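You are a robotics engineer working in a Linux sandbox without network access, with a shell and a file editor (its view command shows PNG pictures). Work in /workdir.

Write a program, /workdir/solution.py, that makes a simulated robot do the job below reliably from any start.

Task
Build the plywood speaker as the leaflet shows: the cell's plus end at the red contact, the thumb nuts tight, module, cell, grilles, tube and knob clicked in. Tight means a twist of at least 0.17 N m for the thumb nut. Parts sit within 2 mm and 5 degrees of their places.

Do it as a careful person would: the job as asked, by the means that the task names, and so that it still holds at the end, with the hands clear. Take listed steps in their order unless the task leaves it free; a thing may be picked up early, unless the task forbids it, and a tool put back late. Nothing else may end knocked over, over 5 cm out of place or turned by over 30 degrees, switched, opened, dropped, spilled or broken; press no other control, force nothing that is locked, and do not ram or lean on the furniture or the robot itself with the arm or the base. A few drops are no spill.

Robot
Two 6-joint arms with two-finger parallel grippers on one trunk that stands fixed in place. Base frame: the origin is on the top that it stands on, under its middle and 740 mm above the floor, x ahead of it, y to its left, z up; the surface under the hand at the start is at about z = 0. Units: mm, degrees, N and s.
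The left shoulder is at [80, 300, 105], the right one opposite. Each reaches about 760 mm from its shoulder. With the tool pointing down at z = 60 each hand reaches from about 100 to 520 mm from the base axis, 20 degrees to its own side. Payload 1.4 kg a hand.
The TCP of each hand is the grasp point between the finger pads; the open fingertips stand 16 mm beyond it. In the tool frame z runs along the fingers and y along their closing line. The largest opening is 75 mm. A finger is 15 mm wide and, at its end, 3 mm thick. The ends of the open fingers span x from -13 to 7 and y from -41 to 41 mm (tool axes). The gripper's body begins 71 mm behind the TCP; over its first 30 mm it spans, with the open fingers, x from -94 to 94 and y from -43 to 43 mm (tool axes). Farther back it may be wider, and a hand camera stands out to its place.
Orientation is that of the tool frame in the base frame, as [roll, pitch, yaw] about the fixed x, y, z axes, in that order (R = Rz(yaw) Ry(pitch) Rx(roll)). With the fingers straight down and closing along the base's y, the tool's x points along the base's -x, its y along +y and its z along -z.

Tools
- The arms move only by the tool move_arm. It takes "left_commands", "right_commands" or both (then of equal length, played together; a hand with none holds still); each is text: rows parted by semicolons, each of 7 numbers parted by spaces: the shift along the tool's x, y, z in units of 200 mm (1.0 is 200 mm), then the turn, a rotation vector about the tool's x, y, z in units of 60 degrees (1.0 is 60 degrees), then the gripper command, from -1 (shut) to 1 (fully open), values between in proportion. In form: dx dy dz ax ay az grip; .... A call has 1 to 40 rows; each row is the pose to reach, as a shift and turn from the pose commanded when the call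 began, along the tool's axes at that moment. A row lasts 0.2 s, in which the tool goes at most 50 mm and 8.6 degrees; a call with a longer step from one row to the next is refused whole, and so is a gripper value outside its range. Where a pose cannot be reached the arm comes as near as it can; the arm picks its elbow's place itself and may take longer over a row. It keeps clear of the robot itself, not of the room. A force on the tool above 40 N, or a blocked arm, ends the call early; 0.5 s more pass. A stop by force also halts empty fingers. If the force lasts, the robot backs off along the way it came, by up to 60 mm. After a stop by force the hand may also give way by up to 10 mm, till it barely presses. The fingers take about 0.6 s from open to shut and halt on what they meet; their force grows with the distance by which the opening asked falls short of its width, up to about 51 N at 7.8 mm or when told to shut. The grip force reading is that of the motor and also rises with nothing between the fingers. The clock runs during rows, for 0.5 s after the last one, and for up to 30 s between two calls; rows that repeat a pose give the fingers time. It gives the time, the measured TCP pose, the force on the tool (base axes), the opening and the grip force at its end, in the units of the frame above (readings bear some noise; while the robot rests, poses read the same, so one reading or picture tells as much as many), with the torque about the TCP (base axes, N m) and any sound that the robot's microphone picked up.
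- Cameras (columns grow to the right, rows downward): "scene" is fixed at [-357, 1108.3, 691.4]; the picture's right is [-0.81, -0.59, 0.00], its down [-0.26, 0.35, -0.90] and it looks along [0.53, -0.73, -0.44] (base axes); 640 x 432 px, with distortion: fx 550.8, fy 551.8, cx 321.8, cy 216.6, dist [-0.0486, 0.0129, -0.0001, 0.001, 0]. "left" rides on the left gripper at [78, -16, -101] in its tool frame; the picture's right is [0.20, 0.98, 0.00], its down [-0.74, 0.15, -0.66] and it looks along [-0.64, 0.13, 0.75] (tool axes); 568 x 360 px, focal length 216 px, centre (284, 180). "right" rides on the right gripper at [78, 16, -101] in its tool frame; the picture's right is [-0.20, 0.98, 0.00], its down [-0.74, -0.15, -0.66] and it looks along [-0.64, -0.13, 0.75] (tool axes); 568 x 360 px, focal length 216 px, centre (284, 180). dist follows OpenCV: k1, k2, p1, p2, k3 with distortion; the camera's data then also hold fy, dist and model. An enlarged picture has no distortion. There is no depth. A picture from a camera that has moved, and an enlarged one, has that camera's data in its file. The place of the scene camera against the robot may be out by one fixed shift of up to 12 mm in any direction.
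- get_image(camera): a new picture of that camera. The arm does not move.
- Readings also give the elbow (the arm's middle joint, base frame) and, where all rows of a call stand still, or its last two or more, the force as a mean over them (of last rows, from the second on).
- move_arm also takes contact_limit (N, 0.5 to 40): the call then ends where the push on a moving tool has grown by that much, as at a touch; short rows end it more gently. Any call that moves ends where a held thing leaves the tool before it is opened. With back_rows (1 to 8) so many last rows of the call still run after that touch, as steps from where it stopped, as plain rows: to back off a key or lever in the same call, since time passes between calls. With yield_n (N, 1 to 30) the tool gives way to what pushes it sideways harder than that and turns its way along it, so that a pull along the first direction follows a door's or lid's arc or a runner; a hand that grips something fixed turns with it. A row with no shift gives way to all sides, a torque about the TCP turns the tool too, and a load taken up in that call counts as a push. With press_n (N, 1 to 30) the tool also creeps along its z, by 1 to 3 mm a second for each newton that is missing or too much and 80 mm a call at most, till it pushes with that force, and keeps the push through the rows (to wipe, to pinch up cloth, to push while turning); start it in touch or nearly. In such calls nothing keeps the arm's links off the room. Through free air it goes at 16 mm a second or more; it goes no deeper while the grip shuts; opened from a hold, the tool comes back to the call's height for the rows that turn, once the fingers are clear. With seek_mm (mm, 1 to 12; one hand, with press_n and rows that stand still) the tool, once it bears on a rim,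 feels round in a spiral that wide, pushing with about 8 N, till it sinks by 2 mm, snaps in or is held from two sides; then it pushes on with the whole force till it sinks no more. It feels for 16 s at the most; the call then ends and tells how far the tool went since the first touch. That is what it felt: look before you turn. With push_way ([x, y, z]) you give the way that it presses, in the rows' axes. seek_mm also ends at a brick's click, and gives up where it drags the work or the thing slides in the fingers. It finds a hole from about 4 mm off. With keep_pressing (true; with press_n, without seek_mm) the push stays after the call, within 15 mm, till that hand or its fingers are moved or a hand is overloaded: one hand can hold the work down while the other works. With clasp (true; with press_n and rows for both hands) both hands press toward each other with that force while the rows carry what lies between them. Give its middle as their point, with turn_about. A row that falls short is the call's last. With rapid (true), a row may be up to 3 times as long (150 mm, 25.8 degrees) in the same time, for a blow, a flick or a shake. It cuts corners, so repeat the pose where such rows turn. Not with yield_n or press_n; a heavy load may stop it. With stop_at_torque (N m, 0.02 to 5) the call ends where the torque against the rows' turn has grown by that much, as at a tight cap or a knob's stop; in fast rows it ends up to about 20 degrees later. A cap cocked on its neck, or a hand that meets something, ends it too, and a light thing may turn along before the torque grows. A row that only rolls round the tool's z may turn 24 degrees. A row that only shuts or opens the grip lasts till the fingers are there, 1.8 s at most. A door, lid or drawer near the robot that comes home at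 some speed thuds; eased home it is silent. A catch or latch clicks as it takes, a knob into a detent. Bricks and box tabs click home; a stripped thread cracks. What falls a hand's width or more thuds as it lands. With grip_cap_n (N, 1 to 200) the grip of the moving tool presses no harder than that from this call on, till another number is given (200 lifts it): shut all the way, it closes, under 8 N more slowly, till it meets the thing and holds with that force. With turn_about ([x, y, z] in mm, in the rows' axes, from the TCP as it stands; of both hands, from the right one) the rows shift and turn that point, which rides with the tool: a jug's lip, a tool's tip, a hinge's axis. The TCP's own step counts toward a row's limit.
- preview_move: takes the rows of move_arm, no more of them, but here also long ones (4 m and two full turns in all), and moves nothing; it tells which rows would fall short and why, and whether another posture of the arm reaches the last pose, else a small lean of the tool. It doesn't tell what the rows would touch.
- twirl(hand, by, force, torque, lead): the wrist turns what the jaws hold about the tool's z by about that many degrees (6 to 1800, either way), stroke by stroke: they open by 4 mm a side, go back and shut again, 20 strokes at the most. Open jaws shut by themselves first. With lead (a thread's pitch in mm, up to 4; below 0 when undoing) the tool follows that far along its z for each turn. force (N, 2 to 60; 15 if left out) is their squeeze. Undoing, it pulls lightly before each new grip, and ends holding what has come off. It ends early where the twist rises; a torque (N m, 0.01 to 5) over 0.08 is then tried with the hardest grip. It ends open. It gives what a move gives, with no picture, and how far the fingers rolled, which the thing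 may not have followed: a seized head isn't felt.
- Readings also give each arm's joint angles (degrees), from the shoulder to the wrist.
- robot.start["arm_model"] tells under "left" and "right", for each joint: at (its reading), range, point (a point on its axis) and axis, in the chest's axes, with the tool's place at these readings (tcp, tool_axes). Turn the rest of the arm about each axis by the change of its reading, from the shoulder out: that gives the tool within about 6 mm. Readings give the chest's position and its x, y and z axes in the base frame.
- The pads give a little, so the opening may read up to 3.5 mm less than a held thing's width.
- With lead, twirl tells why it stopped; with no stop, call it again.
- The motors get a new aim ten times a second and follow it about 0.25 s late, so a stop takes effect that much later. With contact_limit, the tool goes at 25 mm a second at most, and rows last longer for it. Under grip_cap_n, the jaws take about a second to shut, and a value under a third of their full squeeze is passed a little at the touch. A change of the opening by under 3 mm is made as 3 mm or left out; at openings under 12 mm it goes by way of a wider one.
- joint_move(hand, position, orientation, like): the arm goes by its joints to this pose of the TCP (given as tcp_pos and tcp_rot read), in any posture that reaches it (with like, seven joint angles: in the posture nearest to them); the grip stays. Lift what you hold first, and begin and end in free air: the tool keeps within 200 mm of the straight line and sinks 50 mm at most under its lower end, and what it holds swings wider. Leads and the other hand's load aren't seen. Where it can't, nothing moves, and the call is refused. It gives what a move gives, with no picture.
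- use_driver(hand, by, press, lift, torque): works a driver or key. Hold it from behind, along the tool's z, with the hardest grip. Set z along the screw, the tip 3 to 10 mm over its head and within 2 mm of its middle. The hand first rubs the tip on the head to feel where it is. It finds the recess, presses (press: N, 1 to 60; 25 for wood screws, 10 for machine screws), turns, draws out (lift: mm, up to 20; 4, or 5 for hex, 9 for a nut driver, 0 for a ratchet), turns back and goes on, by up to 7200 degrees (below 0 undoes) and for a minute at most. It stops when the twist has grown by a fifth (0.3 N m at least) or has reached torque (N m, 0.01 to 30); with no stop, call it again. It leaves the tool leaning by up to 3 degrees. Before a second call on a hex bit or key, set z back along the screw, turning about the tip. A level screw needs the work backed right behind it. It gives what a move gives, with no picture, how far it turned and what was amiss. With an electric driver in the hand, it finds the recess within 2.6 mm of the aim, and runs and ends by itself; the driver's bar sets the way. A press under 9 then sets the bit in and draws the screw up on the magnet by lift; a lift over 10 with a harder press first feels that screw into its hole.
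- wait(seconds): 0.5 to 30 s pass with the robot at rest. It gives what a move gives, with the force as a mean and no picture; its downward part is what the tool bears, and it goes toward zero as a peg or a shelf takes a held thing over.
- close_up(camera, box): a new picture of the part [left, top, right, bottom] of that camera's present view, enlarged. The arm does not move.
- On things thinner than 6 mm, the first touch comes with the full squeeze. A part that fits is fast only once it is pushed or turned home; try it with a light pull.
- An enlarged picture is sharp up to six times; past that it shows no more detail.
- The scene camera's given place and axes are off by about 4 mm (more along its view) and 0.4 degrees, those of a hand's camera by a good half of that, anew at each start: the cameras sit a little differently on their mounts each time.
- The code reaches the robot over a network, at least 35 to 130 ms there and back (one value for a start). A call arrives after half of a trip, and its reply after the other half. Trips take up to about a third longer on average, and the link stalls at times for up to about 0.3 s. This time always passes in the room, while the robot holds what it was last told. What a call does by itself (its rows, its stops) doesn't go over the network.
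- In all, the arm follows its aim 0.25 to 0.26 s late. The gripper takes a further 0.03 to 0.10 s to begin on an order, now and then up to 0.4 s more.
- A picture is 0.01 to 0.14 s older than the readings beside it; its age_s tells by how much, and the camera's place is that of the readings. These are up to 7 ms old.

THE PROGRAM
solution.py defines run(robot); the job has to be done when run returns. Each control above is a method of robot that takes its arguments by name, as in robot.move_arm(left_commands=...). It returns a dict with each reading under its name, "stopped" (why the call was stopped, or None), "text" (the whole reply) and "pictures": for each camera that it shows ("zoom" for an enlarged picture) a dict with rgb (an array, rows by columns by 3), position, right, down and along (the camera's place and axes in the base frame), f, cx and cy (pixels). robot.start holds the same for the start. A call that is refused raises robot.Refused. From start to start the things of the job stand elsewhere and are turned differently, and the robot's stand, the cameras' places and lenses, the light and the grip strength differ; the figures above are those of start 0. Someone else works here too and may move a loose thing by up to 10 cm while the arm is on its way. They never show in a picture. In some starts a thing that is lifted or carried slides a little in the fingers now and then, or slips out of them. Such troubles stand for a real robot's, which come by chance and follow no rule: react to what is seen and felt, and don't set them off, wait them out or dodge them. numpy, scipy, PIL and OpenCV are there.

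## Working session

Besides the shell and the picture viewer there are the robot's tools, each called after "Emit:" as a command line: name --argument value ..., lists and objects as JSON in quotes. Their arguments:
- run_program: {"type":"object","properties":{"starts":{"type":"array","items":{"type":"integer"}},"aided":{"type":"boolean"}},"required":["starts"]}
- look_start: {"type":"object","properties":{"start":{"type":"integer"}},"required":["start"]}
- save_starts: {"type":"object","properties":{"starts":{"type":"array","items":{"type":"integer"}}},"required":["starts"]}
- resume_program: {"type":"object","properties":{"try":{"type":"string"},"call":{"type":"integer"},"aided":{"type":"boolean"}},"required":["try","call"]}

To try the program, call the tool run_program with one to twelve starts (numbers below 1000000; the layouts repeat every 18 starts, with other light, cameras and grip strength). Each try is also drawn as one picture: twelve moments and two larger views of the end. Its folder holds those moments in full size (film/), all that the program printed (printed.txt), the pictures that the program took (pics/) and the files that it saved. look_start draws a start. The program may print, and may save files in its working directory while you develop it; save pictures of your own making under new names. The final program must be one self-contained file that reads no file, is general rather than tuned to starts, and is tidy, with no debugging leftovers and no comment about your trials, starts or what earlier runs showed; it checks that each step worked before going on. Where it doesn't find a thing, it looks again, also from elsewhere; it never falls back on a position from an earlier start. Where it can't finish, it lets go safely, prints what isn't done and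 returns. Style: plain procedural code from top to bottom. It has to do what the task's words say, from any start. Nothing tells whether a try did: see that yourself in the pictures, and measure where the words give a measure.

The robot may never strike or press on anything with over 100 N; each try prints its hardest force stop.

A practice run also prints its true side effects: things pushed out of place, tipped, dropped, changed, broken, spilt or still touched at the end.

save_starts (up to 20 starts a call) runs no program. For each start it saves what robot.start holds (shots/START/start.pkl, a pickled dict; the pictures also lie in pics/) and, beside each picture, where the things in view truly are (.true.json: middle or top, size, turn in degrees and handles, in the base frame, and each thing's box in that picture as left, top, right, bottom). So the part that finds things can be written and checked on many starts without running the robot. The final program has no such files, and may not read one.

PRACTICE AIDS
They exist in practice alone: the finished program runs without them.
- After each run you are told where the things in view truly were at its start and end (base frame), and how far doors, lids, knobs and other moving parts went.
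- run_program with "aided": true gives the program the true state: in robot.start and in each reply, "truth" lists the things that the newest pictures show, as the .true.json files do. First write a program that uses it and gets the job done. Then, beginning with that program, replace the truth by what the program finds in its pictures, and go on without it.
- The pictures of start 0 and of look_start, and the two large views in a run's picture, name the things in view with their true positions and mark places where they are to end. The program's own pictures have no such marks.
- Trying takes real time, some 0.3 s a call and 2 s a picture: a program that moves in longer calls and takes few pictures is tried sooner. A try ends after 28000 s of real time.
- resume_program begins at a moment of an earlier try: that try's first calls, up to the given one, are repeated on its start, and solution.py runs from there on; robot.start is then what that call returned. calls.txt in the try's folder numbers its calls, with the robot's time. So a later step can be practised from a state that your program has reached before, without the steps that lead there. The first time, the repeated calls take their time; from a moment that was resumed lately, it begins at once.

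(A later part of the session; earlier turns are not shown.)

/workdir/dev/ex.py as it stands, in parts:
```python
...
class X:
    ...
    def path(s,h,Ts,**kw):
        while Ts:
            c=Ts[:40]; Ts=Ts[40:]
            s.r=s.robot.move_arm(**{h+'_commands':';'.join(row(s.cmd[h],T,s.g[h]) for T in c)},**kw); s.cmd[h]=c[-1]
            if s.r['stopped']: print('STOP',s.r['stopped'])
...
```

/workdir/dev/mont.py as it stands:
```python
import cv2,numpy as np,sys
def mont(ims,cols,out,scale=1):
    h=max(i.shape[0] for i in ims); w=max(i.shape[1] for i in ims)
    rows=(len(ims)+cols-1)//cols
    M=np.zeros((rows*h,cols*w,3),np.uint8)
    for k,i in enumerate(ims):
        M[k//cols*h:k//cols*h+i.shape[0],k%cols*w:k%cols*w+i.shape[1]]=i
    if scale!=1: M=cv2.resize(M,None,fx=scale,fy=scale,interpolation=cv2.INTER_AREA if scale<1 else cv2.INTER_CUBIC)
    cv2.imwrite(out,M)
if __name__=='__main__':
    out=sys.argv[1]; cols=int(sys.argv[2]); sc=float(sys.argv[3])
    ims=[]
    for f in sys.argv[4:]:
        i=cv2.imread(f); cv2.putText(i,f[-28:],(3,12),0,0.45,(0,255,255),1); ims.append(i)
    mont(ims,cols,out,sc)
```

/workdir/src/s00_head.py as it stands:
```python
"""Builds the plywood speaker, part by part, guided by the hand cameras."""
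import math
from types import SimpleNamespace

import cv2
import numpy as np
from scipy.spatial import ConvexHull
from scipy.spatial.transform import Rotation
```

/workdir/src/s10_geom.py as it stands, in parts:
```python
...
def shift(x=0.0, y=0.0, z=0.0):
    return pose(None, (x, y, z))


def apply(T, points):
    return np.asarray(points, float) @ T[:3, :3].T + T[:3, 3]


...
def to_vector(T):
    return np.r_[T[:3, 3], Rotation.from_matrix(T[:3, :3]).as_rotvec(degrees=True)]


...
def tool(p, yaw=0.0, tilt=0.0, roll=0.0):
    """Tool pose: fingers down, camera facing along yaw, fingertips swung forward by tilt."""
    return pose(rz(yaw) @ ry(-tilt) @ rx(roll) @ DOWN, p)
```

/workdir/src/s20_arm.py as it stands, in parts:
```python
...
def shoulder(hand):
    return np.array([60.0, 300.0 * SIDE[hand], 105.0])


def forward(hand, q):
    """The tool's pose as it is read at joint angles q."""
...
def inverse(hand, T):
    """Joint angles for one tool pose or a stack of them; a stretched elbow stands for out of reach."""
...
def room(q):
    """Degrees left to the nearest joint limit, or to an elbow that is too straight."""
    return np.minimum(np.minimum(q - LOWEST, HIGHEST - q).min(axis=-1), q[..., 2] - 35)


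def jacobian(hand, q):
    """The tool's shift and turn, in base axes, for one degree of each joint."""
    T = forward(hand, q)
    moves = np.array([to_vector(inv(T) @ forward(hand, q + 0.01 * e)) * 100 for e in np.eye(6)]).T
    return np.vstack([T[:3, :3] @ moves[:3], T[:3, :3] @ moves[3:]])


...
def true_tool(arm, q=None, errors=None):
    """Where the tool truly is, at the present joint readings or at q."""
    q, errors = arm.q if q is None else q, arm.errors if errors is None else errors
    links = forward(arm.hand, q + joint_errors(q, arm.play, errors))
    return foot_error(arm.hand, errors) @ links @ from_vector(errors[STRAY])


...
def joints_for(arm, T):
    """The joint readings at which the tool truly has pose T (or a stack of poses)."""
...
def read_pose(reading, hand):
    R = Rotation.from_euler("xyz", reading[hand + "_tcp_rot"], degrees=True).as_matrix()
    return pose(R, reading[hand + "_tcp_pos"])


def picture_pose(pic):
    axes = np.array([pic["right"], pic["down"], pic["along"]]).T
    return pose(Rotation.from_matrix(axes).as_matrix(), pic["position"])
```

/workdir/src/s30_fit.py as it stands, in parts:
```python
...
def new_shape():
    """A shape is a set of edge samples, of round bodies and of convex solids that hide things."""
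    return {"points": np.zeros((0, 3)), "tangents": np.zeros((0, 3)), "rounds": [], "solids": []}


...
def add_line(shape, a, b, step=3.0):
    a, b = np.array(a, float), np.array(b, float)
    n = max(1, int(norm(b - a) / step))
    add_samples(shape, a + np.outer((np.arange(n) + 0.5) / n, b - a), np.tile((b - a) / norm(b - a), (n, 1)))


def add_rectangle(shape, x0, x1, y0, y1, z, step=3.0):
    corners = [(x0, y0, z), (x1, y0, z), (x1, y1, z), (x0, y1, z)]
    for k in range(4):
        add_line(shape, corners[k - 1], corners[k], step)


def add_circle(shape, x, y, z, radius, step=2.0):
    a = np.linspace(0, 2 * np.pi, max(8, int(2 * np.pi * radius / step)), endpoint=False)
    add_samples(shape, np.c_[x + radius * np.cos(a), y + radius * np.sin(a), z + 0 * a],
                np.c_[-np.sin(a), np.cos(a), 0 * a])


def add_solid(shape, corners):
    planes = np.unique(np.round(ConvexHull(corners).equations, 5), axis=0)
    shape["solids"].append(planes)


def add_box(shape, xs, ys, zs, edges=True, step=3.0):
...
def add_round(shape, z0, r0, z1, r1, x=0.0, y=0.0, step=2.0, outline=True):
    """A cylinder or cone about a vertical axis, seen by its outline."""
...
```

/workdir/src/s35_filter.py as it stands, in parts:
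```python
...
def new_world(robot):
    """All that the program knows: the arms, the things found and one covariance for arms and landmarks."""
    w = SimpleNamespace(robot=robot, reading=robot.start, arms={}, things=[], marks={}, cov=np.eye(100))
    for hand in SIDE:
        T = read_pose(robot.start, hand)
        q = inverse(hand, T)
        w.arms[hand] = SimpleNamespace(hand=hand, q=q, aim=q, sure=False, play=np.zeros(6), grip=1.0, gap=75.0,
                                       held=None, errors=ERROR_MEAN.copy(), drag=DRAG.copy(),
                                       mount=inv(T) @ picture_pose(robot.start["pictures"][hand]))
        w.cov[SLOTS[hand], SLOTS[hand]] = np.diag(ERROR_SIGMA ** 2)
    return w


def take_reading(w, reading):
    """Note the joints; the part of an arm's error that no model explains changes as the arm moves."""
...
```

View /workdir/v/a.png

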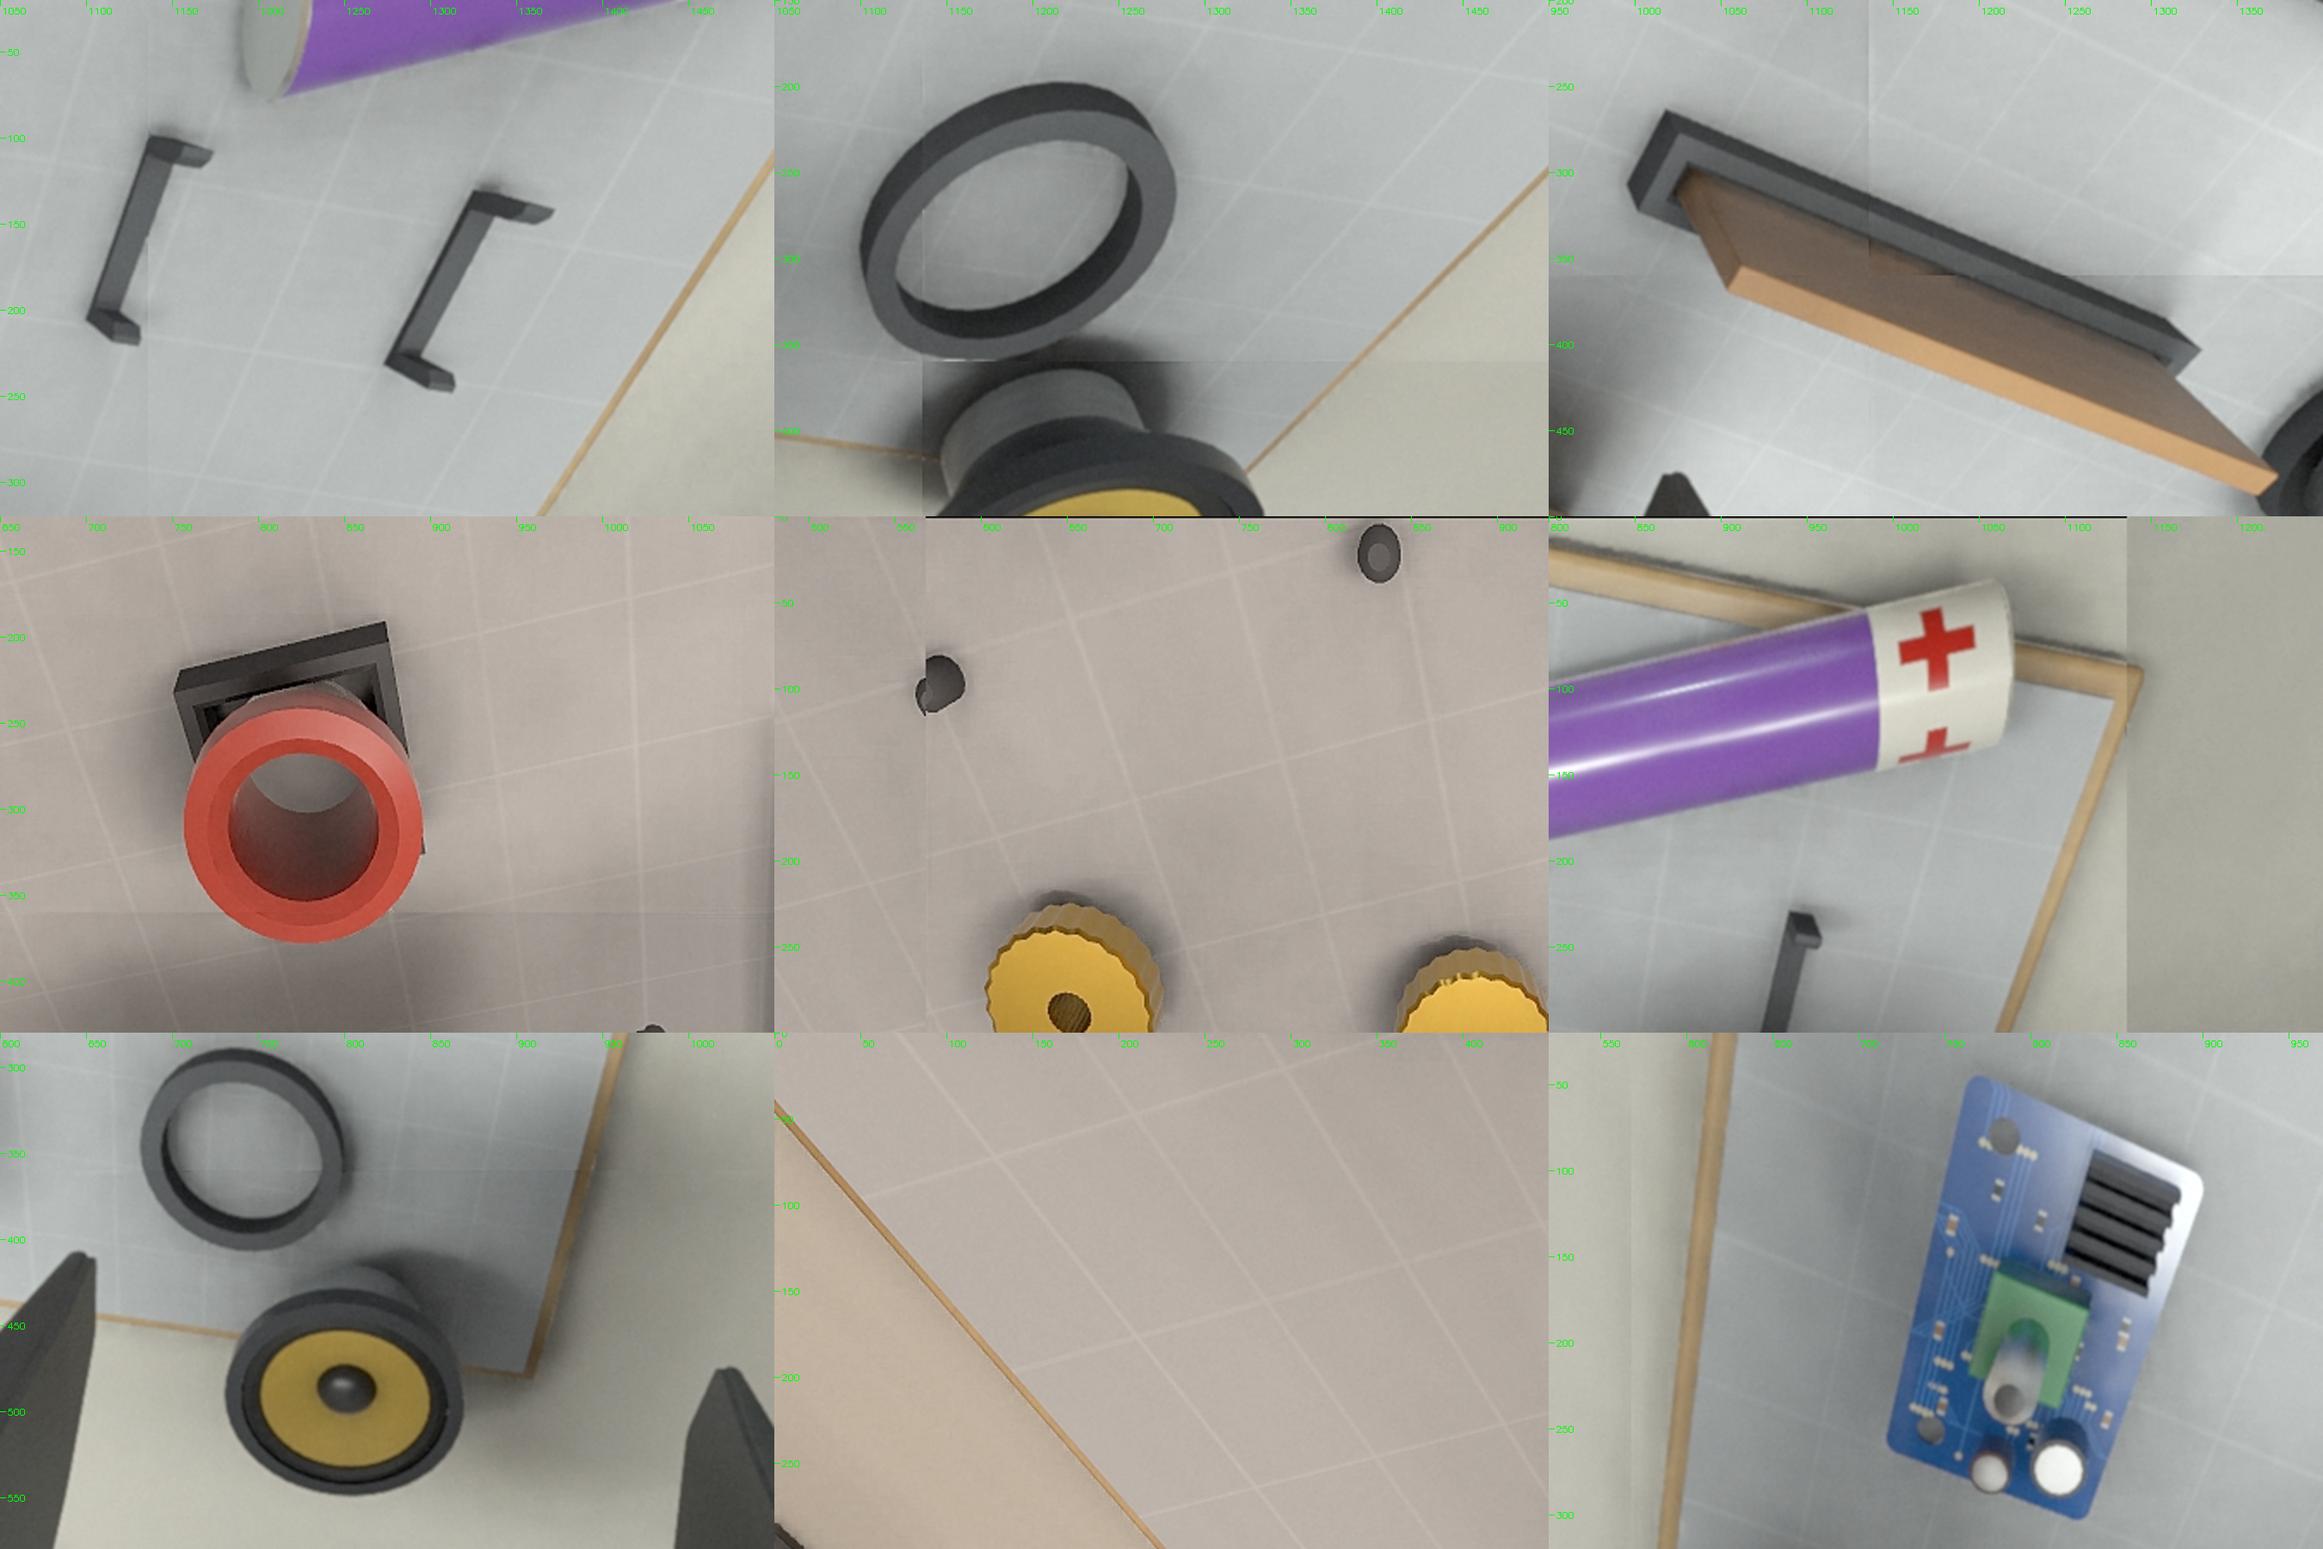

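```bash
cd /workdir && python3 - <<'E'
p='/workdir/src/s30_fit.py'; s=open(p).read()
s=s.replace('''    """A shape is a set of edge samples, of round bodies and of convex solids that hide things."""
    return {"points": np.zeros((0, 3)), "tangents": np.zeros((0, 3)), "rounds": [], "solids": []}''',
'''    """A shape is a set of edge samples, of round bodies, of convex solids and of coloured patches."""
    return {"points": np.zeros((0, 3)), "tangents": np.zeros((0, 3)), "rounds": [], "solids": [], "corners": [],
            "patches": []}''')
s=s.replace('''    shape["solids"].append(planes)
''','''    shape["solids"].append(planes)
    shape["corners"].append(np.array(corners, float))
''')
open(p,'w').write(s)
E
cat > src/s40_shapes.py <<'E'
# ---------------------------------------------------------------- the parts' shapes

def cabinet_shape(closed):
    """Origin in the middle of the rim; +x points to the red contact, +y to the cell's side."""
    s = new_shape()
    add_rectangle(s, -135, 135, -52, 52, 0, 3)
    add_rectangle(s, -135, 135, -52, 52, -52, 8)
    for a, b in CORNERS:
        add_line(s, (135 * a, 52 * b, -52), (135 * a, 52 * b, 0), 4)
        add_round(s, 5 * closed, 2.45, 13, 2.45, 123 * a, 40 * b)
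    if closed:
        add_box(s, (-135, 135), (-52, 52), (-52, 5), edges=False)
        add_round(s, 5, 3, 16.5, 3, 0, -24, 1)
        add_panel_face(s, 5)
        return s
    add_box(s, (-135, 135), (-52, 52), (-52, -45.8), edges=False)
    add_box(s, (-12.8, 12.8), (-16, -10), (-45.7, -22.3), edges=False)
    add_rectangle(s, -12.8, 12.8, -16, -10, -22.3, 2)
    for a in (-1, 1):
        add_box(s, (-135, 135), (46 * a, 52 * a), (-52, 0), edges=False)
        add_box(s, (129 * a, 135 * a), (-52, 52), (-52, 0), edges=False)
        for z, step in ((0, 3), (-45.7, 8)):
            add_line(s, (-116, 46 * a, z), (116, 46 * a, z), step)
            add_line(s, (129 * a, -33, z), (129 * a, 33, z), step)
        add_box(s, (34.4 * a, 36.5 * a), (12, 32), (-45.7, -26), edges=False)
        add_rectangle(s, 34.4 * a, 36.5 * a, 12, 32, -26, 2)
        for y in (12, 32):
            add_line(s, (35.4 * a, y, -45.7), (35.4 * a, y, -26), 3)
        add_circle(s, 19 * a, -34, -22, 3.5)
    for a, b in CORNERS:
        add_box(s, (117 * a, 129 * a), (34 * b, 46 * b), (-45.7, -0.2), edges=False)
        for end in ((117 * a, 46 * b, -0.2), (129 * a, 34 * b, -0.2), (117 * a, 34 * b, -45.7)):
            add_line(s, (117 * a, 34 * b, -0.2), end, 3)
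        add_box(s, (38 * a, 50 * a), (41.6 * b, 46 * b), (-45.7, -1.2), edges=False)
        for x0, x1 in ((37.5, 39.7), (48.3, 50.5)):
            add_rectangle(s, x0 * a, x1 * a, 41.4 * b, 46 * b, -1, 2)
    return s


def add_panel_face(s, z):
    for a in (-1, 1):
        add_line(s, (-131, 52 * a, z), (131, 52 * a, z))
        add_line(s, (135 * a, -48, z), (135 * a, 48, z))
        add_circle(s, 84 * a, 0, z, 22.4)
    add_circle(s, 0, 22, z, 11.3)
    add_circle(s, 0, -24, z, 4.1, 1.5)


def panel_shape():
    s = new_shape()
    add_box(s, (-135, 135), (-52, 52), (-5, 0), edges=False)
    add_panel_face(s, 0)
    add_rectangle(s, -135, 135, -52, 52, -5, 5)
    for a, b in CORNERS:
        add_circle(s, 123 * a, 40 * b, 0, 2.75, 1.2)
    return s


def turned_shape(outline, circles, step):
    """A round part from its outline and its circles, both as (z, radius), with the origin in its top."""
    s = new_shape()
    for upper, lower in zip(outline, outline[1:]):
        if upper[0] != lower[0]:
            add_round(s, *lower, *upper, step=step)
    for z, radius in circles:
        add_circle(s, 0, 0, z, radius, step)
    return s


def module_shape():
    """Origin in the top of the circuit board, under the shaft."""
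    s = new_shape()
    add_box(s, (-24, 24), (-16, 16), (-1.6, 0), edges=False)
    for a in (-1, 1):
        add_line(s, (-22, 16 * a, 0), (22, 16 * a, 0), 1)
        add_line(s, (24 * a, -14, 0), (24 * a, 14, 0), 1)
        add_circle(s, 19 * a, -10, 0, 1.9, 0.8)
    add_box(s, (-6.4, 6.4), (-6.4, 6.4), (0, 12), step=1.5)
    add_round(s, 12, 3, 37, 3, step=1.5)
    add_box(s, (-21.7, -10.7), (4.4, 14.3), (0, 8.8), step=2)
    for x, y, radius, z in ((13.8, 8.9, 3.3, 12.1), (19, 0, 2.7, 8.5)):
        add_round(s, 0, radius, z, radius, x, y)
        add_circle(s, x, y, z, radius, 1.2)
    return s


def partition_shape():
    s = new_shape()
    add_box(s, (-2, 2), (-45.5, 45.5), (-46, 0), step=2)
    return s


def board_shape():
    """The project board with its fixed holders; origin in the middle of the mat, x away from the robot."""
    s = new_shape()
    add_box(s, (-160, 160), (-360, 360), (-11, -1), edges=False)
    add_rectangle(s, -157, 157, -357, 357, 0, 5)
    add_rectangle(s, -160, 160, -360, 360, -1, 5)
    for y in (200, 260):
        add_box(s, (-50.5, 50.5), (y - 7, y + 7), (0, 8), step=4)
    for y in (200, 285):
        add_round(s, 0, 21, 8, 21, 108, y, 3)
        add_circle(s, 108, y, 8, 21, 3)
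        add_circle(s, 108, y, 8, 17, 3)
    for y in (275, 315):
        add_box(s, (-121, -99), (y - 2, y + 2), (0, 11), edges=False)
    for x, y in ((-115, -200), (-115, -255), (-60, -200), (-60, -255)):
        add_round(s, 0, 2.2, 5, 1.5, x, y, outline=False)
    add_box(s, (-6, 26), (-221, -189), (0, 8), step=4)
    return s


def fingers_shape(gap):
    """The fingers, and the rail that they run on, in the tool's frame."""
    s = new_shape()
    for side in (-1, 1):
        inner, outer, back = (np.array(line) * [1, side, 1] + [0, side * gap / 2, 0] for line in FINGER_LINES)
        for line in (inner, outer, back):
            add_line(s, line[0], line[1], 1.5)
            add_line(s, line[1], line[2], 2)
        add_line(s, inner[0], outer[0], 0.6)
        add_line(s, inner[0], back[0], 1.5)
        add_solid(s, [line[k] for line in (inner, outer, back) for k in (0, 1)])
        add_solid(s, [line[k] for line in (inner, outer, back) for k in (1, 2)] + [back[2] + [-49, 0, -23]])
    add_box(s, (-98, 14), (-62, 62), (-90, -48), edges=False)
    return s


CORNERS = ((-1, -1), (-1, 1), (1, -1), (1, 1))
FINGER_LINES = (((7, 0, 16), (7, 0.27, 0), (7.7, 3.16, -50)),
                ((7, 2.87, 16), (7, 7.66, -11.1), (7.7, 20.8, -44)),
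                ((-4.5, 0, 16), (-22.9, 0.27, -6), (-49, 3.16, -27)))
SHAPES = {
    "board": board_shape(),
    "cabinet": cabinet_shape(False),
    "speaker": cabinet_shape(True),
    "panel": panel_shape(),
    "module": module_shape(),
    "partition": partition_shape(),
    "cell": turned_shape([(32.5, 9), (-32.5, 9)], [(32.5, 9), (-32.5, 9)], 1.0),
    "nut": turned_shape([(0, 10.8), (-10, 10.8), (-10, 6), (-15, 6)], [(0, 10.8), (0, 2.75), (-10, 10.8)], 1.0),
    "driver": turned_shape([(0, 26), (-6, 26), (-6, 21), (-22, 16), (-34, 16)],
                           [(0, 26), (-6, 26), (0, 22.3), (0, 18.5), (-34, 16)], 2.0),
    "grille": turned_shape([(0, 29.5), (-10, 29.5)],
                           [(0, 29.5), (0, 29.45), (-10, 29.5), (0, 26.6), (0, 22.4), (0, 15.2), (0, 9.6)], 2.0),
    "tube": turned_shape([(0, 15), (-7, 15), (-7, 11.2), (-30, 11.2)], [(0, 15), (-7, 15), (0, 9.5)], 1.0),
    "knob": turned_shape([(0, 9.5), (-1.5, 11), (-16.5, 11)], [(0, 9.5), (-1.5, 11), (-16.5, 11)], 1.0),
}
E
cat > src/s50_move.py <<'E'
# ---------------------------------------------------------------- room for the hand

PULSE_GAIN = np.array([0.42, 0.6, 0.65, 0.48, 0.38, 0.52])
PULSE_SCATTER = np.array([0.06, 0.1, 0.12, 0.11, 0.05, 0.1])


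class Trouble(Exception):
    """A step did not go as planned."""


def surroundings_shape():
    """The table, the arms' feet and the camera pole."""
    s = new_shape()
    add_box(s, (-400, 1000), (-1000, 1000), (-200, 0), edges=False)
    add_round(s, 0, 55, 500, 45)
    for hand in SIDE:
        add_round(s, 0, 52, 150, 52, *shoulder(hand)[:2])
    return s


def beside_board_shape():
    """Space kept free round the board, for the leaflet that leans behind it."""
    s = new_shape()
    add_solid(s, [(x, y, z) for x, z in ((192, -11), (360, 250), (400, -11)) for y in (-230, 200)])
    return s


def unseen_shape():
    s = new_shape()
    add_box(s, (100, 700), (-700, 700), (0, 100), edges=False)
    return s


SURROUNDINGS, BESIDE_BOARD, UNSEEN = surroundings_shape(), beside_board_shape(), unseen_shape()


def obstacles(w, without=()):
    """The convex solids that stand about, as bounds and planes in the base frame."""
    placed = [(SURROUNDINGS, np.eye(4))]
    placed += [(BESIDE_BOARD, w.marks["board"].pose)] if w.surveyed else [(UNSEEN, np.eye(4))]
    placed += [(SHAPES[thing.kind], pose_of(w, thing)) for thing in w.things
               if thing.holder is None and not any(thing is other for other in without)]
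    solids = []
    for shape, T in placed:
        for planes, corners in zip(shape["solids"], shape["corners"]):
            corners = apply(T, corners)
            solids.append((corners.min(0), corners.max(0), planes @ inv(T)))
    return solids


def pose_of(w, thing):
    """A thing's pose in the base frame; it is kept in the frame of the hand or cabinet that has it."""
    if thing.holder is not None:
        return true_tool(w.arms[thing.holder]) @ thing.pose
    return w.marks["cabinet"].pose @ thing.pose if thing.fitted else thing.pose


def hand_points(gap):
    """Points all over the gripper and its camera, in the tool's frame."""
    points = []
    for z in (16, 13, 10, 6, 2, -3, -8, -14, -20, -27, -35, -44):
        back = np.interp(-z, [-16, 6, 27, 45], [-4.5, -22.9, -49, -66])
        thick = np.interp(-z, [-16, 11.1, 44], [2.9, 7.7, 20.8])
        for part in np.linspace(0, 1, int((7 - back) / 7) + 2):
            outside = thick + part * (min(thick, 5) - thick)
            points += [(7 + part * (back - 7), side * (gap / 2 + y), z) for side in (-1, 1) for y in (0, outside)]
    points += [(x, y, -52) for x in np.linspace(-98, 14, 9) for y in np.linspace(-62, 62, 9)]
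    points += [(x, y, z) for x in (-92, 14) for y in (-62, 0, 62) for z in (-75, -100)]
    points += [(x, y, z) for x in (-76, -12) for y in (-25, 25) for z in (-130, -170, -200)]
    points += [(x, y, z) for x in (45, 80, 106) for y in (-30, 0, 30) for z in (-94, -125)]
    return np.array(points, float)


def clearances(solids, poses, points, cap=25.0):
    """For each tool pose, how far the points stay from the solids, less an allowance for their lever."""
    placed = (points @ poses[:, :3, :3].transpose(0, 2, 1) + poses[:, None, :3, 3]).reshape(-1, 3)
    gaps = np.full(len(placed), cap + 10)
    low, high = placed.min(0) - cap, placed.max(0) + cap
    for first, last, planes in solids:
        if (first < high).all() and (last > low).all():
            near = np.flatnonzero(placed[:, 2] < last[2] + cap)
            near = near[((placed[near, :2] > first[:2] - cap) & (placed[near, :2] < last[:2] + cap)).all(1)]
            gaps[near] = np.minimum(gaps[near], (placed[near] @ planes[:, :3].T + planes[:, 3]).max(1, initial=-99))
    allowance = 0.04 * np.maximum(norm(points, axis=1) - 25, 0)
    return np.minimum((gaps.reshape(len(poses), -1) - allowance).min(1), cap)


def carried_points(arm):
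    points = hand_points(arm.gap)
    if arm.held is None:
        return points
    shape = SHAPES[arm.held.kind]
    return np.vstack([points, apply(arm.held.pose, np.vstack([shape["points"][::3]] + shape["corners"]))])


# ---------------------------------------------------------------- moving

def send(w, hand, aims, **options):
    """Play joint aims as rows of move_arm. Returns the reason of a stop, or None."""
    arm, steps = w.arms[hand], []
    for before, aim in zip([arm.aim] + aims, aims):
        move = to_vector(inv(forward(hand, before)) @ forward(hand, aim))
        n = int(max(norm(move[:3]) / 46, norm(move[3:]) / 8.2)) + 1
        steps += [np.clip(before + (aim - before) * (k + 1) / n, LOWEST + 0.3, HIGHEST - 0.3) for k in range(n)]
    while steps:
        rows, start = [], inv(forward(hand, arm.aim))
        while steps and len(rows) < 40 and (not rows or norm(rows[-1][3:6]) < 2.7):
            arm.aim = steps.pop(0)
            rows.append(np.r_[to_vector(start @ forward(hand, arm.aim)) / np.repeat([200, 60], 3), arm.grip])
        text = "; ".join(" ".join(f"{value:.6f}" for value in row) for row in rows)
        reading = take_reading(w, w.robot.move_arm(**{hand + "_commands": text}, **options))
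        w.clicks += "click" in reading["text"]
        if reading["stopped"]:
            arm.aim, arm.sure = arm.q, False
            return reading["stopped"]
    return None


def at_rest(arm, q):
    """The aim at which the joints have no urge to leave q."""
    return q + (arm.drag[0] - arm.drag[1]) / 2


def against_friction(arm, trend):
    return at_rest(arm, 0) + trend * arm.drag.mean(0)


def resync(w, hand):
    """After a stop the commanded pose is not known: command it anew, in free air."""
    arm = w.arms[hand]
    arm.aim = at_rest(arm, arm.q)
    T = forward(hand, arm.aim)
    angles = Rotation.from_matrix(T[:3, :3]).as_euler("xyz", degrees=True)
    take_reading(w, w.robot.joint_move(hand=hand, position=T[:3, 3].tolist(), orientation=angles.tolist(),
                                       like=np.insert(arm.q, 2, 0).tolist()))
    arm.sure = True


def glide(w, hand, way, pace=36.0):
    """Go softly through these joint angles, leading each joint by its friction."""
    arm, aims, trend = w.arms[hand], [], np.zeros(6)
    first, play = arm.q, arm.play
    for a, b in zip([first] + way, way):
        length = norm(np.diff([forward(hand, a + (b - a) * part)[:3, 3] for part in (0, 0.5, 1)], axis=0), axis=1).sum()
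        turn = max(np.abs(b - a).max(), norm(to_vector(inv(forward(hand, a)) @ forward(hand, b))[3:]))
        n = int(max(length / pace, turn / 7)) + 3
        speeds = np.minimum(np.minimum(np.arange(n) + 0.6, n - 0.7 - np.arange(n)), 1.8)
        for step in speeds / speeds.sum():
            trend = np.clip(trend + (b - a) * step / 0.3, -1, 1)
            aims.append(step * (b - a) + (aims[-1] - lead if aims else first))
            lead = against_friction(arm, trend)
            aims[-1] = aims[-1] + lead
    stopped = send(w, hand, aims + [aims[-1], aims[-1], at_rest(arm, way[-1])])
    if stopped:
        raise Trouble(stopped)
    short = way[-1] - arm.q
    for a, b in zip([first + short] + way, way):
        play = np.clip(play + (b - a) / BACKLASH, -1, 1)
    arm.play = play
    for j in np.flatnonzero((np.abs(b - a) > 1) & arm.sure):
        arm.drag[int(trend[j] < 0), j] += 0.3 * np.clip(short[j] * trend[j], -0.6, 0.6)


def straight(w, hand, T, pace=25.0):
    """Move the tool along a straight line to its true pose T."""
    arm = w.arms[hand]
    goal = joints_for(arm, T)
    if room(goal) < 0.5:
        raise Trouble("out of reach")
    glide(w, hand, [goal], pace)


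def raised(arm, q, height):
    """Joint angles with the tool so much higher: straight up while that can be, then by the shoulder."""
    lifts = np.linspace(0, height, 12)
    ways = inverse(arm.hand, np.array([shift(z=z) for z in lifts]) @ forward(arm.hand, q))
    k = int(np.cumprod(room(ways[1:]) > min(2, room(q))).sum())
    reach = norm(forward(arm.hand, ways[k])[:2, 3] - shoulder(arm.hand)[:2]) - 20
    return ways[k] - [0, math.degrees((height - lifts[k]) / max(reach, 150)), 0, 0, 0, 0]


def rise(w, hand, height, pace=25.0):
    arm = w.arms[hand]
    glide(w, hand, [raised(arm, arm.q, height)], pace)
    if not arm.sure:
        resync(w, hand)


def travel(w, hand, goal):
    """Go to these joint angles, up and over whatever stands between."""
    arm, solids = w.arms[hand], obstacles(w)
    points = carried_points(arm)
    if not arm.sure:
        resync(w, hand)
    levels = [true_tool(arm, q)[2, 3] for q in (arm.q, goal)]
    choices = []
    for level in np.arange(min(levels), max(levels) + 150, 14):
        a, b = (raised(arm, q, level - z) if level > z + 3 else q for q, z in zip((arm.q, goal), levels))
        parts = np.linspace(0, 1, int(np.abs(b - a).max() / 2.5) + 3)
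        gaps = clearances(solids, np.array([true_tool(arm, a + (b - a) * part) for part in parts]), points)
        needed = min(16, 2 + 0.25 * norm(true_tool(arm, a)[:2, 3] - true_tool(arm, b)[:2, 3]) + 0.2 * abs(a[5] - b[5]))
        choices.append((gaps.min() - needed, a, b))
        if gaps.min() >= needed:
            break
    _, a, b = max(choices, key=lambda choice: choice[0])
    way = [q for q, skip in ((a, a is arm.q), (b, b is goal), (goal, False)) if not skip]
    glide(w, hand, way, 38 if arm.held is None else 30)


def settle(w, hand, T, tolerance):
    """Bring the tool to its true pose T by short pulses on the joints that do most good."""
    arm = w.arms[hand]
    J = jacobian(hand, arm.q) * np.array([1, 1, 0.6, 0.8, 0.8, arm.yaw_weight])[:, None] / tolerance
    for _ in range(10):
        miss = J @ (joints_for(arm, T) - arm.q)
        if norm(miss) < 1:
            return True
        choices = []
        for used in itertools.product((False, True), repeat=6):
            want = np.linalg.solve((J * used).T @ (J * used) + 0.05 * np.eye(6), (J * used).T @ miss)
            choices.append((norm(miss - J @ want) ** 2 + 0.5 * norm(J * used * PULSE_SCATTER) ** 2, want))
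        want = min(choices[1:], key=lambda choice: choice[0])[1]
        way, before = np.sign(want), arm.q
        want = want - arm.errors[PLAY] * (way - arm.play) * np.abs(way)
        if np.abs(want).max() > 1.5:
            straight(w, hand, T)
            continue
        kick = 1.5 * way * np.where(way > 0, *arm.drag) + want / PULSE_GAIN
        stopped = send(w, hand, [at_rest(arm, before) * (way == 0) + (before + kick) * (way != 0), at_rest(arm, before + want)])
        if stopped:
            raise Trouble(stopped)
        for j in np.flatnonzero(way):
            short = (want[j] - arm.q[j] + before[j]) * way[j] / PULSE_GAIN[j] / 1.5
            arm.drag[int(way[j] < 0), j] += 0.5 * np.clip(short, -0.4, 0.4)
        arm.drag = np.clip(arm.drag, -1, 3)
    return False


def open_to(w, hand, gap, **options):
    """Set the fingers' opening, the arm holding still."""
    arm = w.arms[hand]
    arm.grip = float(np.clip(gap / 37.5 - 1, -1, 1))
    return send(w, hand, [arm.aim] * 2, **options)
E
python3 - <<'E'
p='/workdir/src/s35_filter.py'; s=open(p).read()
s=s.replace("things=[], marks={}, cov=np.eye(100))","things=[], marks={}, cov=np.eye(100),\n                        surveyed=False, clicks=0)")
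s=s.replace("held=None, errors","held=None, yaw_weight=0.5, errors")
open(p,'w').write(s)
p='/workdir/src/s00_head.py'; s=open(p).read()
s=s.replace("import math\n","import itertools\nimport math\n")
open(p,'w').write(s)
E
cat > solution.py <<'E'
import sys; sys.path.insert(0,'/workdir/dev')
from lib import *
def look(w,hand,box=None):
    r=w.robot.get_image(camera=hand) if box is None else w.robot.close_up(camera=hand,box=[float(v) for v in box])
    take_reading(w,r); p=r['pictures'][hand if box is None else 'zoom']; return dict(p,hand=hand)
def run(robot):
    w=new_world(robot); log=[]
    for h in SIDE:
        s=SIDE[h]; arm=w.arms[h]
        for k,v in enumerate([None,(200,310,175,0,0),(215,150,170,-25,0),(300,90,150,-55,8),(400,300,150,25,8)]):
            if v:
                T=tool((v[0],v[1]*s,v[2]),v[3]*s,v[4]); q=joints_for(arm,T)
                travel(w,h,q); e=q-arm.q
                if robot.start['t']==0 and k in(2,): 
                    t=w.reading['t']; ok=settle(w,h,T,0.5); print('settle',ok,round(w.reading['t']-t,1),to_vector(inv(T)@true_tool(arm)),e)
            pics=[look(w,h),look(w,h,(0,0,300,190)),look(w,h,(268,0,568,190))]
            if k==1: pics.append(look(w,h,(170,100,398,245)))
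            log.append(dict(hand=h,k=k,pics=pics,reading={a:b for a,b in w.reading.items() if a!='pictures'},play=arm.play.copy()))
    pickle.dump((robot.start,log),open('survey.pkl','wb')); print(w.reading['t'])
E
cd dev && python3 - <<'E'
from lib import *
s=pickle.load(open('../shots/0/start.pkl','rb')); w=new_world(SimpleNamespace(start=s))
for v in [(200,310,175,0,0),(215,150,170,-25,0),(300,90,150,-55,8),(400,300,150,25,8)]:
    q=joints_for(w.arms['left'],tool(v[:3],v[3],v[4])); print(q,room(q))
E
```

```text
[ -3.11 -17.83 108.14  89.44  91.02  -3.11] -1.4428837473765697
[40.86 -2.58 96.73 85.38 91.02 15.86] 2.6187435841380307
[ 42.01  12.46  83.77  75.09  89.19 -12.87] 12.906475698304817
[-1.38 17.18 77.66 76.91 94.3  23.41] 11.094238901725262
```

```bash
cd /workdir && python3 - <<'E'
p='/workdir/src/s50_move.py'; s=open(p).read()
s=s.replace('''        for step in speeds / speeds.sum():
            trend = np.clip(trend + (b - a) * step / 0.3, -1, 1)
            aims.append(step * (b - a) + (aims[-1] - lead if aims else first))
            lead = against_friction(arm, trend)
            aims[-1] = aims[-1] + lead
''','''        for step, part in zip(speeds / speeds.sum(), np.cumsum(speeds) / speeds.sum()):
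            trend = np.clip(trend + (b - a) * step / 0.3, -1, 1)
            aims.append(at_rest(arm, a + (b - a) * part) + trend * arm.drag.mean(0))
''')
s=s.replace('''def against_friction(arm, trend):
    return at_rest(arm, 0) + trend * arm.drag.mean(0)


''','')
s=s.replace("[at_rest(arm, before) * (way == 0) + (before + kick) * (way != 0), at_rest(arm, before + want)]","[np.where(way, before + kick, at_rest(arm, before)), at_rest(arm, before + want)]")
open(p,'w').write(s)
E
sed -i 's/(200,310,175,0,0),(215,150,170,-25,0)/(200,310,166,0,0),(215,150,166,-25,0)/' solution.py
```

```text
(no output)
```

Emit:
run_program --starts '[0,1]'

```text
start 0: the program crashed; ended at 0 s after 1 calls; force stops 0; side effects: none; picture: runs/009_start0/film.png
truly, at the start (base frame, mm): speaker cabinet middle [260.0, 123.0, 49.0], turned -90.0 degrees; speaker front panel middle [410.0, 123.0, 24.0], turned -90.0 degrees; partition middle [340.0, 323.0, 34.0], turned -90.0 degrees; loudspeaker driver middle [448.0, 323.0, 28.0], turned -90.0 degrees; partition middle [340.0, 383.0, 34.0], turned -90.0 degrees; loudspeaker driver middle [466.0, 523.0, 21.0], turned 174.0 degrees; amplifier module middle [230.0, 328.0, 39.0], turned -90.0 degrees; rechargeable cell middle [230.0, 418.0, 22.0], turned -90.0 degrees; thumb nut middle [242.0, -172.0, 19.0], turned -127.0 degrees; thumb nut middle [306.0, -183.0, 19.0], turned -146.0 degrees; grille middle [464.0, -64.0, 16.0], turned -161.0 degrees; grille middle [492.0, -192.0, 16.0], turned 109.0 degrees; round knob middle [360.0, -160.0, 19.0], turned 16.0 degrees; folded grey t-shirt middle [364.0, -441.0, 29.0], turned -89.0 degrees; folded grey t-shirt middle [381.0, -436.0, 9.0], turned -91.0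 degrees; project board middle [340.0, 123.0, 12.0], turned -90.0 degrees
truly, at the end (base frame, mm): speaker cabinet middle [260.0, 123.0, 49.0], turned -90.0 degrees; speaker front panel middle [410.0, 123.0, 24.0], turned -90.0 degrees; partition middle [340.0, 323.0, 34.0], turned -90.0 degrees; loudspeaker driver middle [448.0, 323.0, 28.0], turned -90.0 degrees; partition middle [340.0, 383.0, 34.0], turned -90.0 degrees; loudspeaker driver middle [466.0, 523.0, 21.0], turned 174.0 degrees; amplifier module middle [230.0, 328.0, 39.0], turned -90.0 degrees; rechargeable cell middle [230.0, 418.0, 22.0], turned -90.0 degrees; thumb nut middle [242.0, -172.0, 19.0], turned -127.0 degrees; thumb nut middle [306.0, -183.0, 19.0], turned -146.0 degrees; grille middle [464.0, -64.0, 16.0], turned -161.0 degrees; grille middle [492.0, -192.0, 16.0], turned 109.0 degrees; round knob middle [360.0, -160.0, 19.0], turned 16.0 degrees; folded grey t-shirt middle [364.0, -441.0, 29.0], turned -89.0 degrees; folded grey t-shirt middle [381.0, -436.0, 9.0], turned -91.0 degrees; project board middle [340.0, 123.0, 12.0], turned -90.0 degrees
Traceback (most recent call last):
  File "solution.py", line 16, in run
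    pics=[look(w,h),look(w,h,(0,0,300,190)),look(w,h,(268,0,568,190))]
          ~~~~^^^^^
  File "solution.py", line 5, in look
    take_reading(w,r); p=r['pictures'][hand if box is None else 'zoom']; return dict(p,hand=hand)
    ~~~~~~~~~~~~^^^^^
  File "/workdir/src/s35_filter.py", line 26, in take_reading
    q = inverse(hand, read_pose(reading, hand))
                      ~~~~~~~~~^^^^^^^^^^^^^^^
  File "/workdir/src/s20_arm.py", line 102, in read_pose
    R = Rotation.from_euler("xyz", reading[hand + "_tcp_rot"], degrees=True).as_matrix()
                                   ~~~~~~~^^^^^^^^^^^^^^^^^^^
KeyError: 'left_tcp_rot'

start 1: the program crashed; ended at 0 s after 1 calls; force stops 0; side effects: none; picture: runs/009_start1/film.png
truly, at the start (base frame, mm): speaker cabinet middle [210.0, -27.0, 49.0], turned -90.0 degrees; speaker front panel middle [360.0, -27.0, 24.0], turned -90.0 degrees; partition middle [290.0, 173.0, 34.0], turned -90.0 degrees; loudspeaker driver middle [398.0, 173.0, 28.0], turned -90.0 degrees; partition middle [290.0, 233.0, 34.0], turned -90.0 degrees; loudspeaker driver middle [438.0, 286.0, 28.0], turned -133.0 degrees; amplifier module middle [180.0, 178.0, 39.0], turned -90.0 degrees; rechargeable cell middle [143.0, 279.0, 20.0], turned 110.0 degrees; thumb nut middle [178.0, -190.0, 19.0], turned 67.0 degrees; thumb nut middle [230.0, -227.0, 19.0], turned -90.0 degrees; thumb nut middle [146.0, -265.0, 19.0], turned 126.0 degrees; thumb nut middle [212.0, -279.0, 19.0], turned -180.0 degrees; grille middle [390.0, -232.0, 16.0], turned -90.0 degrees; grille middle [416.0, -345.0, 16.0], turned 65.0 degrees; bass tube middle [300.0, -232.0, 26.0], turned -90.0 degrees; round knob middle [300.0, -302.0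, 19.0], turned -90.0 degrees
truly, at the end (base frame, mm): speaker cabinet middle [210.0, -27.0, 49.0], turned -90.0 degrees; speaker front panel middle [360.0, -27.0, 24.0], turned -90.0 degrees; partition middle [290.0, 173.0, 34.0], turned -90.0 degrees; loudspeaker driver middle [398.0, 173.0, 28.0], turned -90.0 degrees; partition middle [290.0, 233.0, 34.0], turned -90.0 degrees; loudspeaker driver middle [438.0, 286.0, 28.0], turned -133.0 degrees; amplifier module middle [180.0, 178.0, 39.0], turned -90.0 degrees; rechargeable cell middle [143.0, 279.0, 20.0], turned 110.0 degrees; thumb nut middle [178.0, -190.0, 19.0], turned 67.0 degrees; thumb nut middle [230.0, -227.0, 19.0], turned -90.0 degrees; thumb nut middle [146.0, -265.0, 19.0], turned 126.0 degrees; thumb nut middle [212.0, -279.0, 19.0], turned -180.0 degrees; grille middle [390.0, -232.0, 16.0], turned -90.0 degrees; grille middle [416.0, -345.0, 16.0], turned 65.0 degrees; bass tube middle [300.0, -232.0, 26.0], turned -90.0 degrees; round knob middle [300.0, -302.0, 19.0], turned -90.0 degrees
Traceback (most recent call last):
  File "solution.py", line 16, in run
    pics=[look(w,h),look(w,h,(0,0,300,190)),look(w,h,(268,0,568,190))]
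          ~~~~^^^^^
  File "solution.py", line 5, in look
    take_reading(w,r); p=r['pictures'][hand if box is None else 'zoom']; return dict(p,hand=hand)
    ~~~~~~~~~~~~^^^^^
  File "/workdir/src/s35_filter.py", line 26, in take_reading
    q = inverse(hand, read_pose(reading, hand))
                      ~~~~~~~~~^^^^^^^^^^^^^^^
  File "/workdir/src/s20_arm.py", line 102, in read_pose
    R = Rotation.from_euler("xyz", reading[hand + "_tcp_rot"], degrees=True).as_matrix()
                                   ~~~~~~~^^^^^^^^^^^^^^^^^^^
KeyError: 'left_tcp_rot'
```

```bash
cd /workdir && sed -i 's/    take_reading(w,r); p=r/    p=r/' solution.py
```

```text
(no output)
```

Emit:
run_program --starts '[0]'

```text
start 0: the program ran to its end; ended at 44 s after 52 calls; force stops 0; side effects: none; picture: runs/010_start0/film.png
truly, at the start (base frame, mm): speaker cabinet middle [260.0, 123.0, 49.0], turned -90.0 degrees; speaker front panel middle [410.0, 123.0, 24.0], turned -90.0 degrees; partition middle [340.0, 323.0, 34.0], turned -90.0 degrees; loudspeaker driver middle [448.0, 323.0, 28.0], turned -90.0 degrees; partition middle [340.0, 383.0, 34.0], turned -90.0 degrees; loudspeaker driver middle [466.0, 523.0, 21.0], turned 174.0 degrees; amplifier module middle [230.0, 328.0, 39.0], turned -90.0 degrees; rechargeable cell middle [230.0, 418.0, 22.0], turned -90.0 degrees; thumb nut middle [242.0, -172.0, 19.0], turned -127.0 degrees; thumb nut middle [306.0, -183.0, 19.0], turned -146.0 degrees; grille middle [464.0, -64.0, 16.0], turned -161.0 degrees; grille middle [492.0, -192.0, 16.0], turned 109.0 degrees; round knob middle [360.0, -160.0, 19.0], turned 16.0 degrees; folded grey t-shirt middle [364.0, -441.0, 29.0], turned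 -89.0 degrees; folded grey t-shirt middle [381.0, -436.0, 9.0], turned -91.0 degrees; project board middle [340.0, 123.0, 12.0], turned -90.0 degrees
truly, at the end (base frame, mm): speaker cabinet middle [260.0, 123.0, 49.0], turned -90.0 degrees; speaker front panel middle [410.0, 123.0, 24.0], turned -90.0 degrees; partition middle [340.0, 323.0, 34.0], turned -90.0 degrees; loudspeaker driver middle [448.0, 323.0, 28.0], turned -90.0 degrees; partition middle [340.0, 383.0, 34.0], turned -90.0 degrees; loudspeaker driver middle [466.0, 523.0, 21.0], turned 174.0 degrees; amplifier module middle [230.0, 328.0, 39.0], turned -90.0 degrees; rechargeable cell middle [230.0, 418.0, 22.0], turned -90.0 degrees; thumb nut middle [242.0, -172.0, 19.0], turned -127.0 degrees; thumb nut middle [306.0, -183.0, 19.0], turned -146.0 degrees; grille middle [464.0, -64.0, 16.0], turned -161.0 degrees; grille middle [492.0, -192.0, 16.0], turned 109.0 degrees; folded grey t-shirt middle [364.0, -441.0, 29.0], turned -89.0 degrees; folded grey t-shirt middle [381.0, -436.0, 9.0], turned -91.0 degrees; project board middle [340.0, 123.0, 12.0], turned -90.0 degrees; leaflet middle [629.0, 157.0, 133.0], turned -91.0 degrees
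settle True 5.3 [-0.1  -0.15  0.35  0.01  0.04  0.04] [ 0.15 -0.3   0.07  0.08  0.28  0.  ]
settle True 5.4 [-0.27 -0.05 -0.26 -0.01 -0.12 -0.02] [ 0.23 -0.44 -0.16  0.14  0.67 -0.12]
43.7
```

```bash
cd /workdir/dev && python3 - <<'E'
from lib import *
st,log=pickle.load(open('../runs/010_start0/survey.pkl','rb'))
mont([e['pics'][0]['rgb'][:260,:,::-1] for e in log],3,'../v/a.png',0.9)
for e in log: print(to_vector(inv(read_pose(e['reading'],e['hand']))@picture_pose(e['pics'][0])),to_vector(inv(picture_pose(e['pics'][2]))@picture_pose(e['pics'][0])))
E
```

```text
[  78.7   -16.74 -100.92  -34.27  -27.92   74.74] [-0.  0. -0.  0.  0.  0.]
[  78.26  -16.53 -100.9   -34.25  -27.81   74.81] [ 0. -0.  0. -0. -0.  0.]
[  78.29  -16.33 -101.1   -34.21  -27.9    74.72] [ 0.  0.  0.  0. -0.  0.]
[  78.19  -16.65 -101.32  -34.22  -28.     74.69] [ 0.  0. -0.  0.  0. -0.]
[  78.46  -16.24 -101.36  -34.26  -27.88   74.84] [-0. -0.  0.  0.  0. -0.]
[ 78.6   16.91 -99.61 -29.39 -36.14  96.88] [ 0.  0. -0. -0.  0. -0.]
[ 78.39  17.03 -99.84 -29.4  -36.15  96.9 ] [ 0.    0.    0.   -0.   -0.01  0.01]
[ 77.84  16.68 -99.61 -29.45 -36.08  96.89] [ 0.  0.  0.  0.  0. -0.]
[ 77.8   16.68 -99.77 -29.43 -36.16  96.9 ] [ 0.  0. -0.  0.  0.  0.]
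[ 78.85  17.02 -99.74 -29.39 -36.19  96.84] [ 0.    0.    0.    0.   -0.   -0.01]
```

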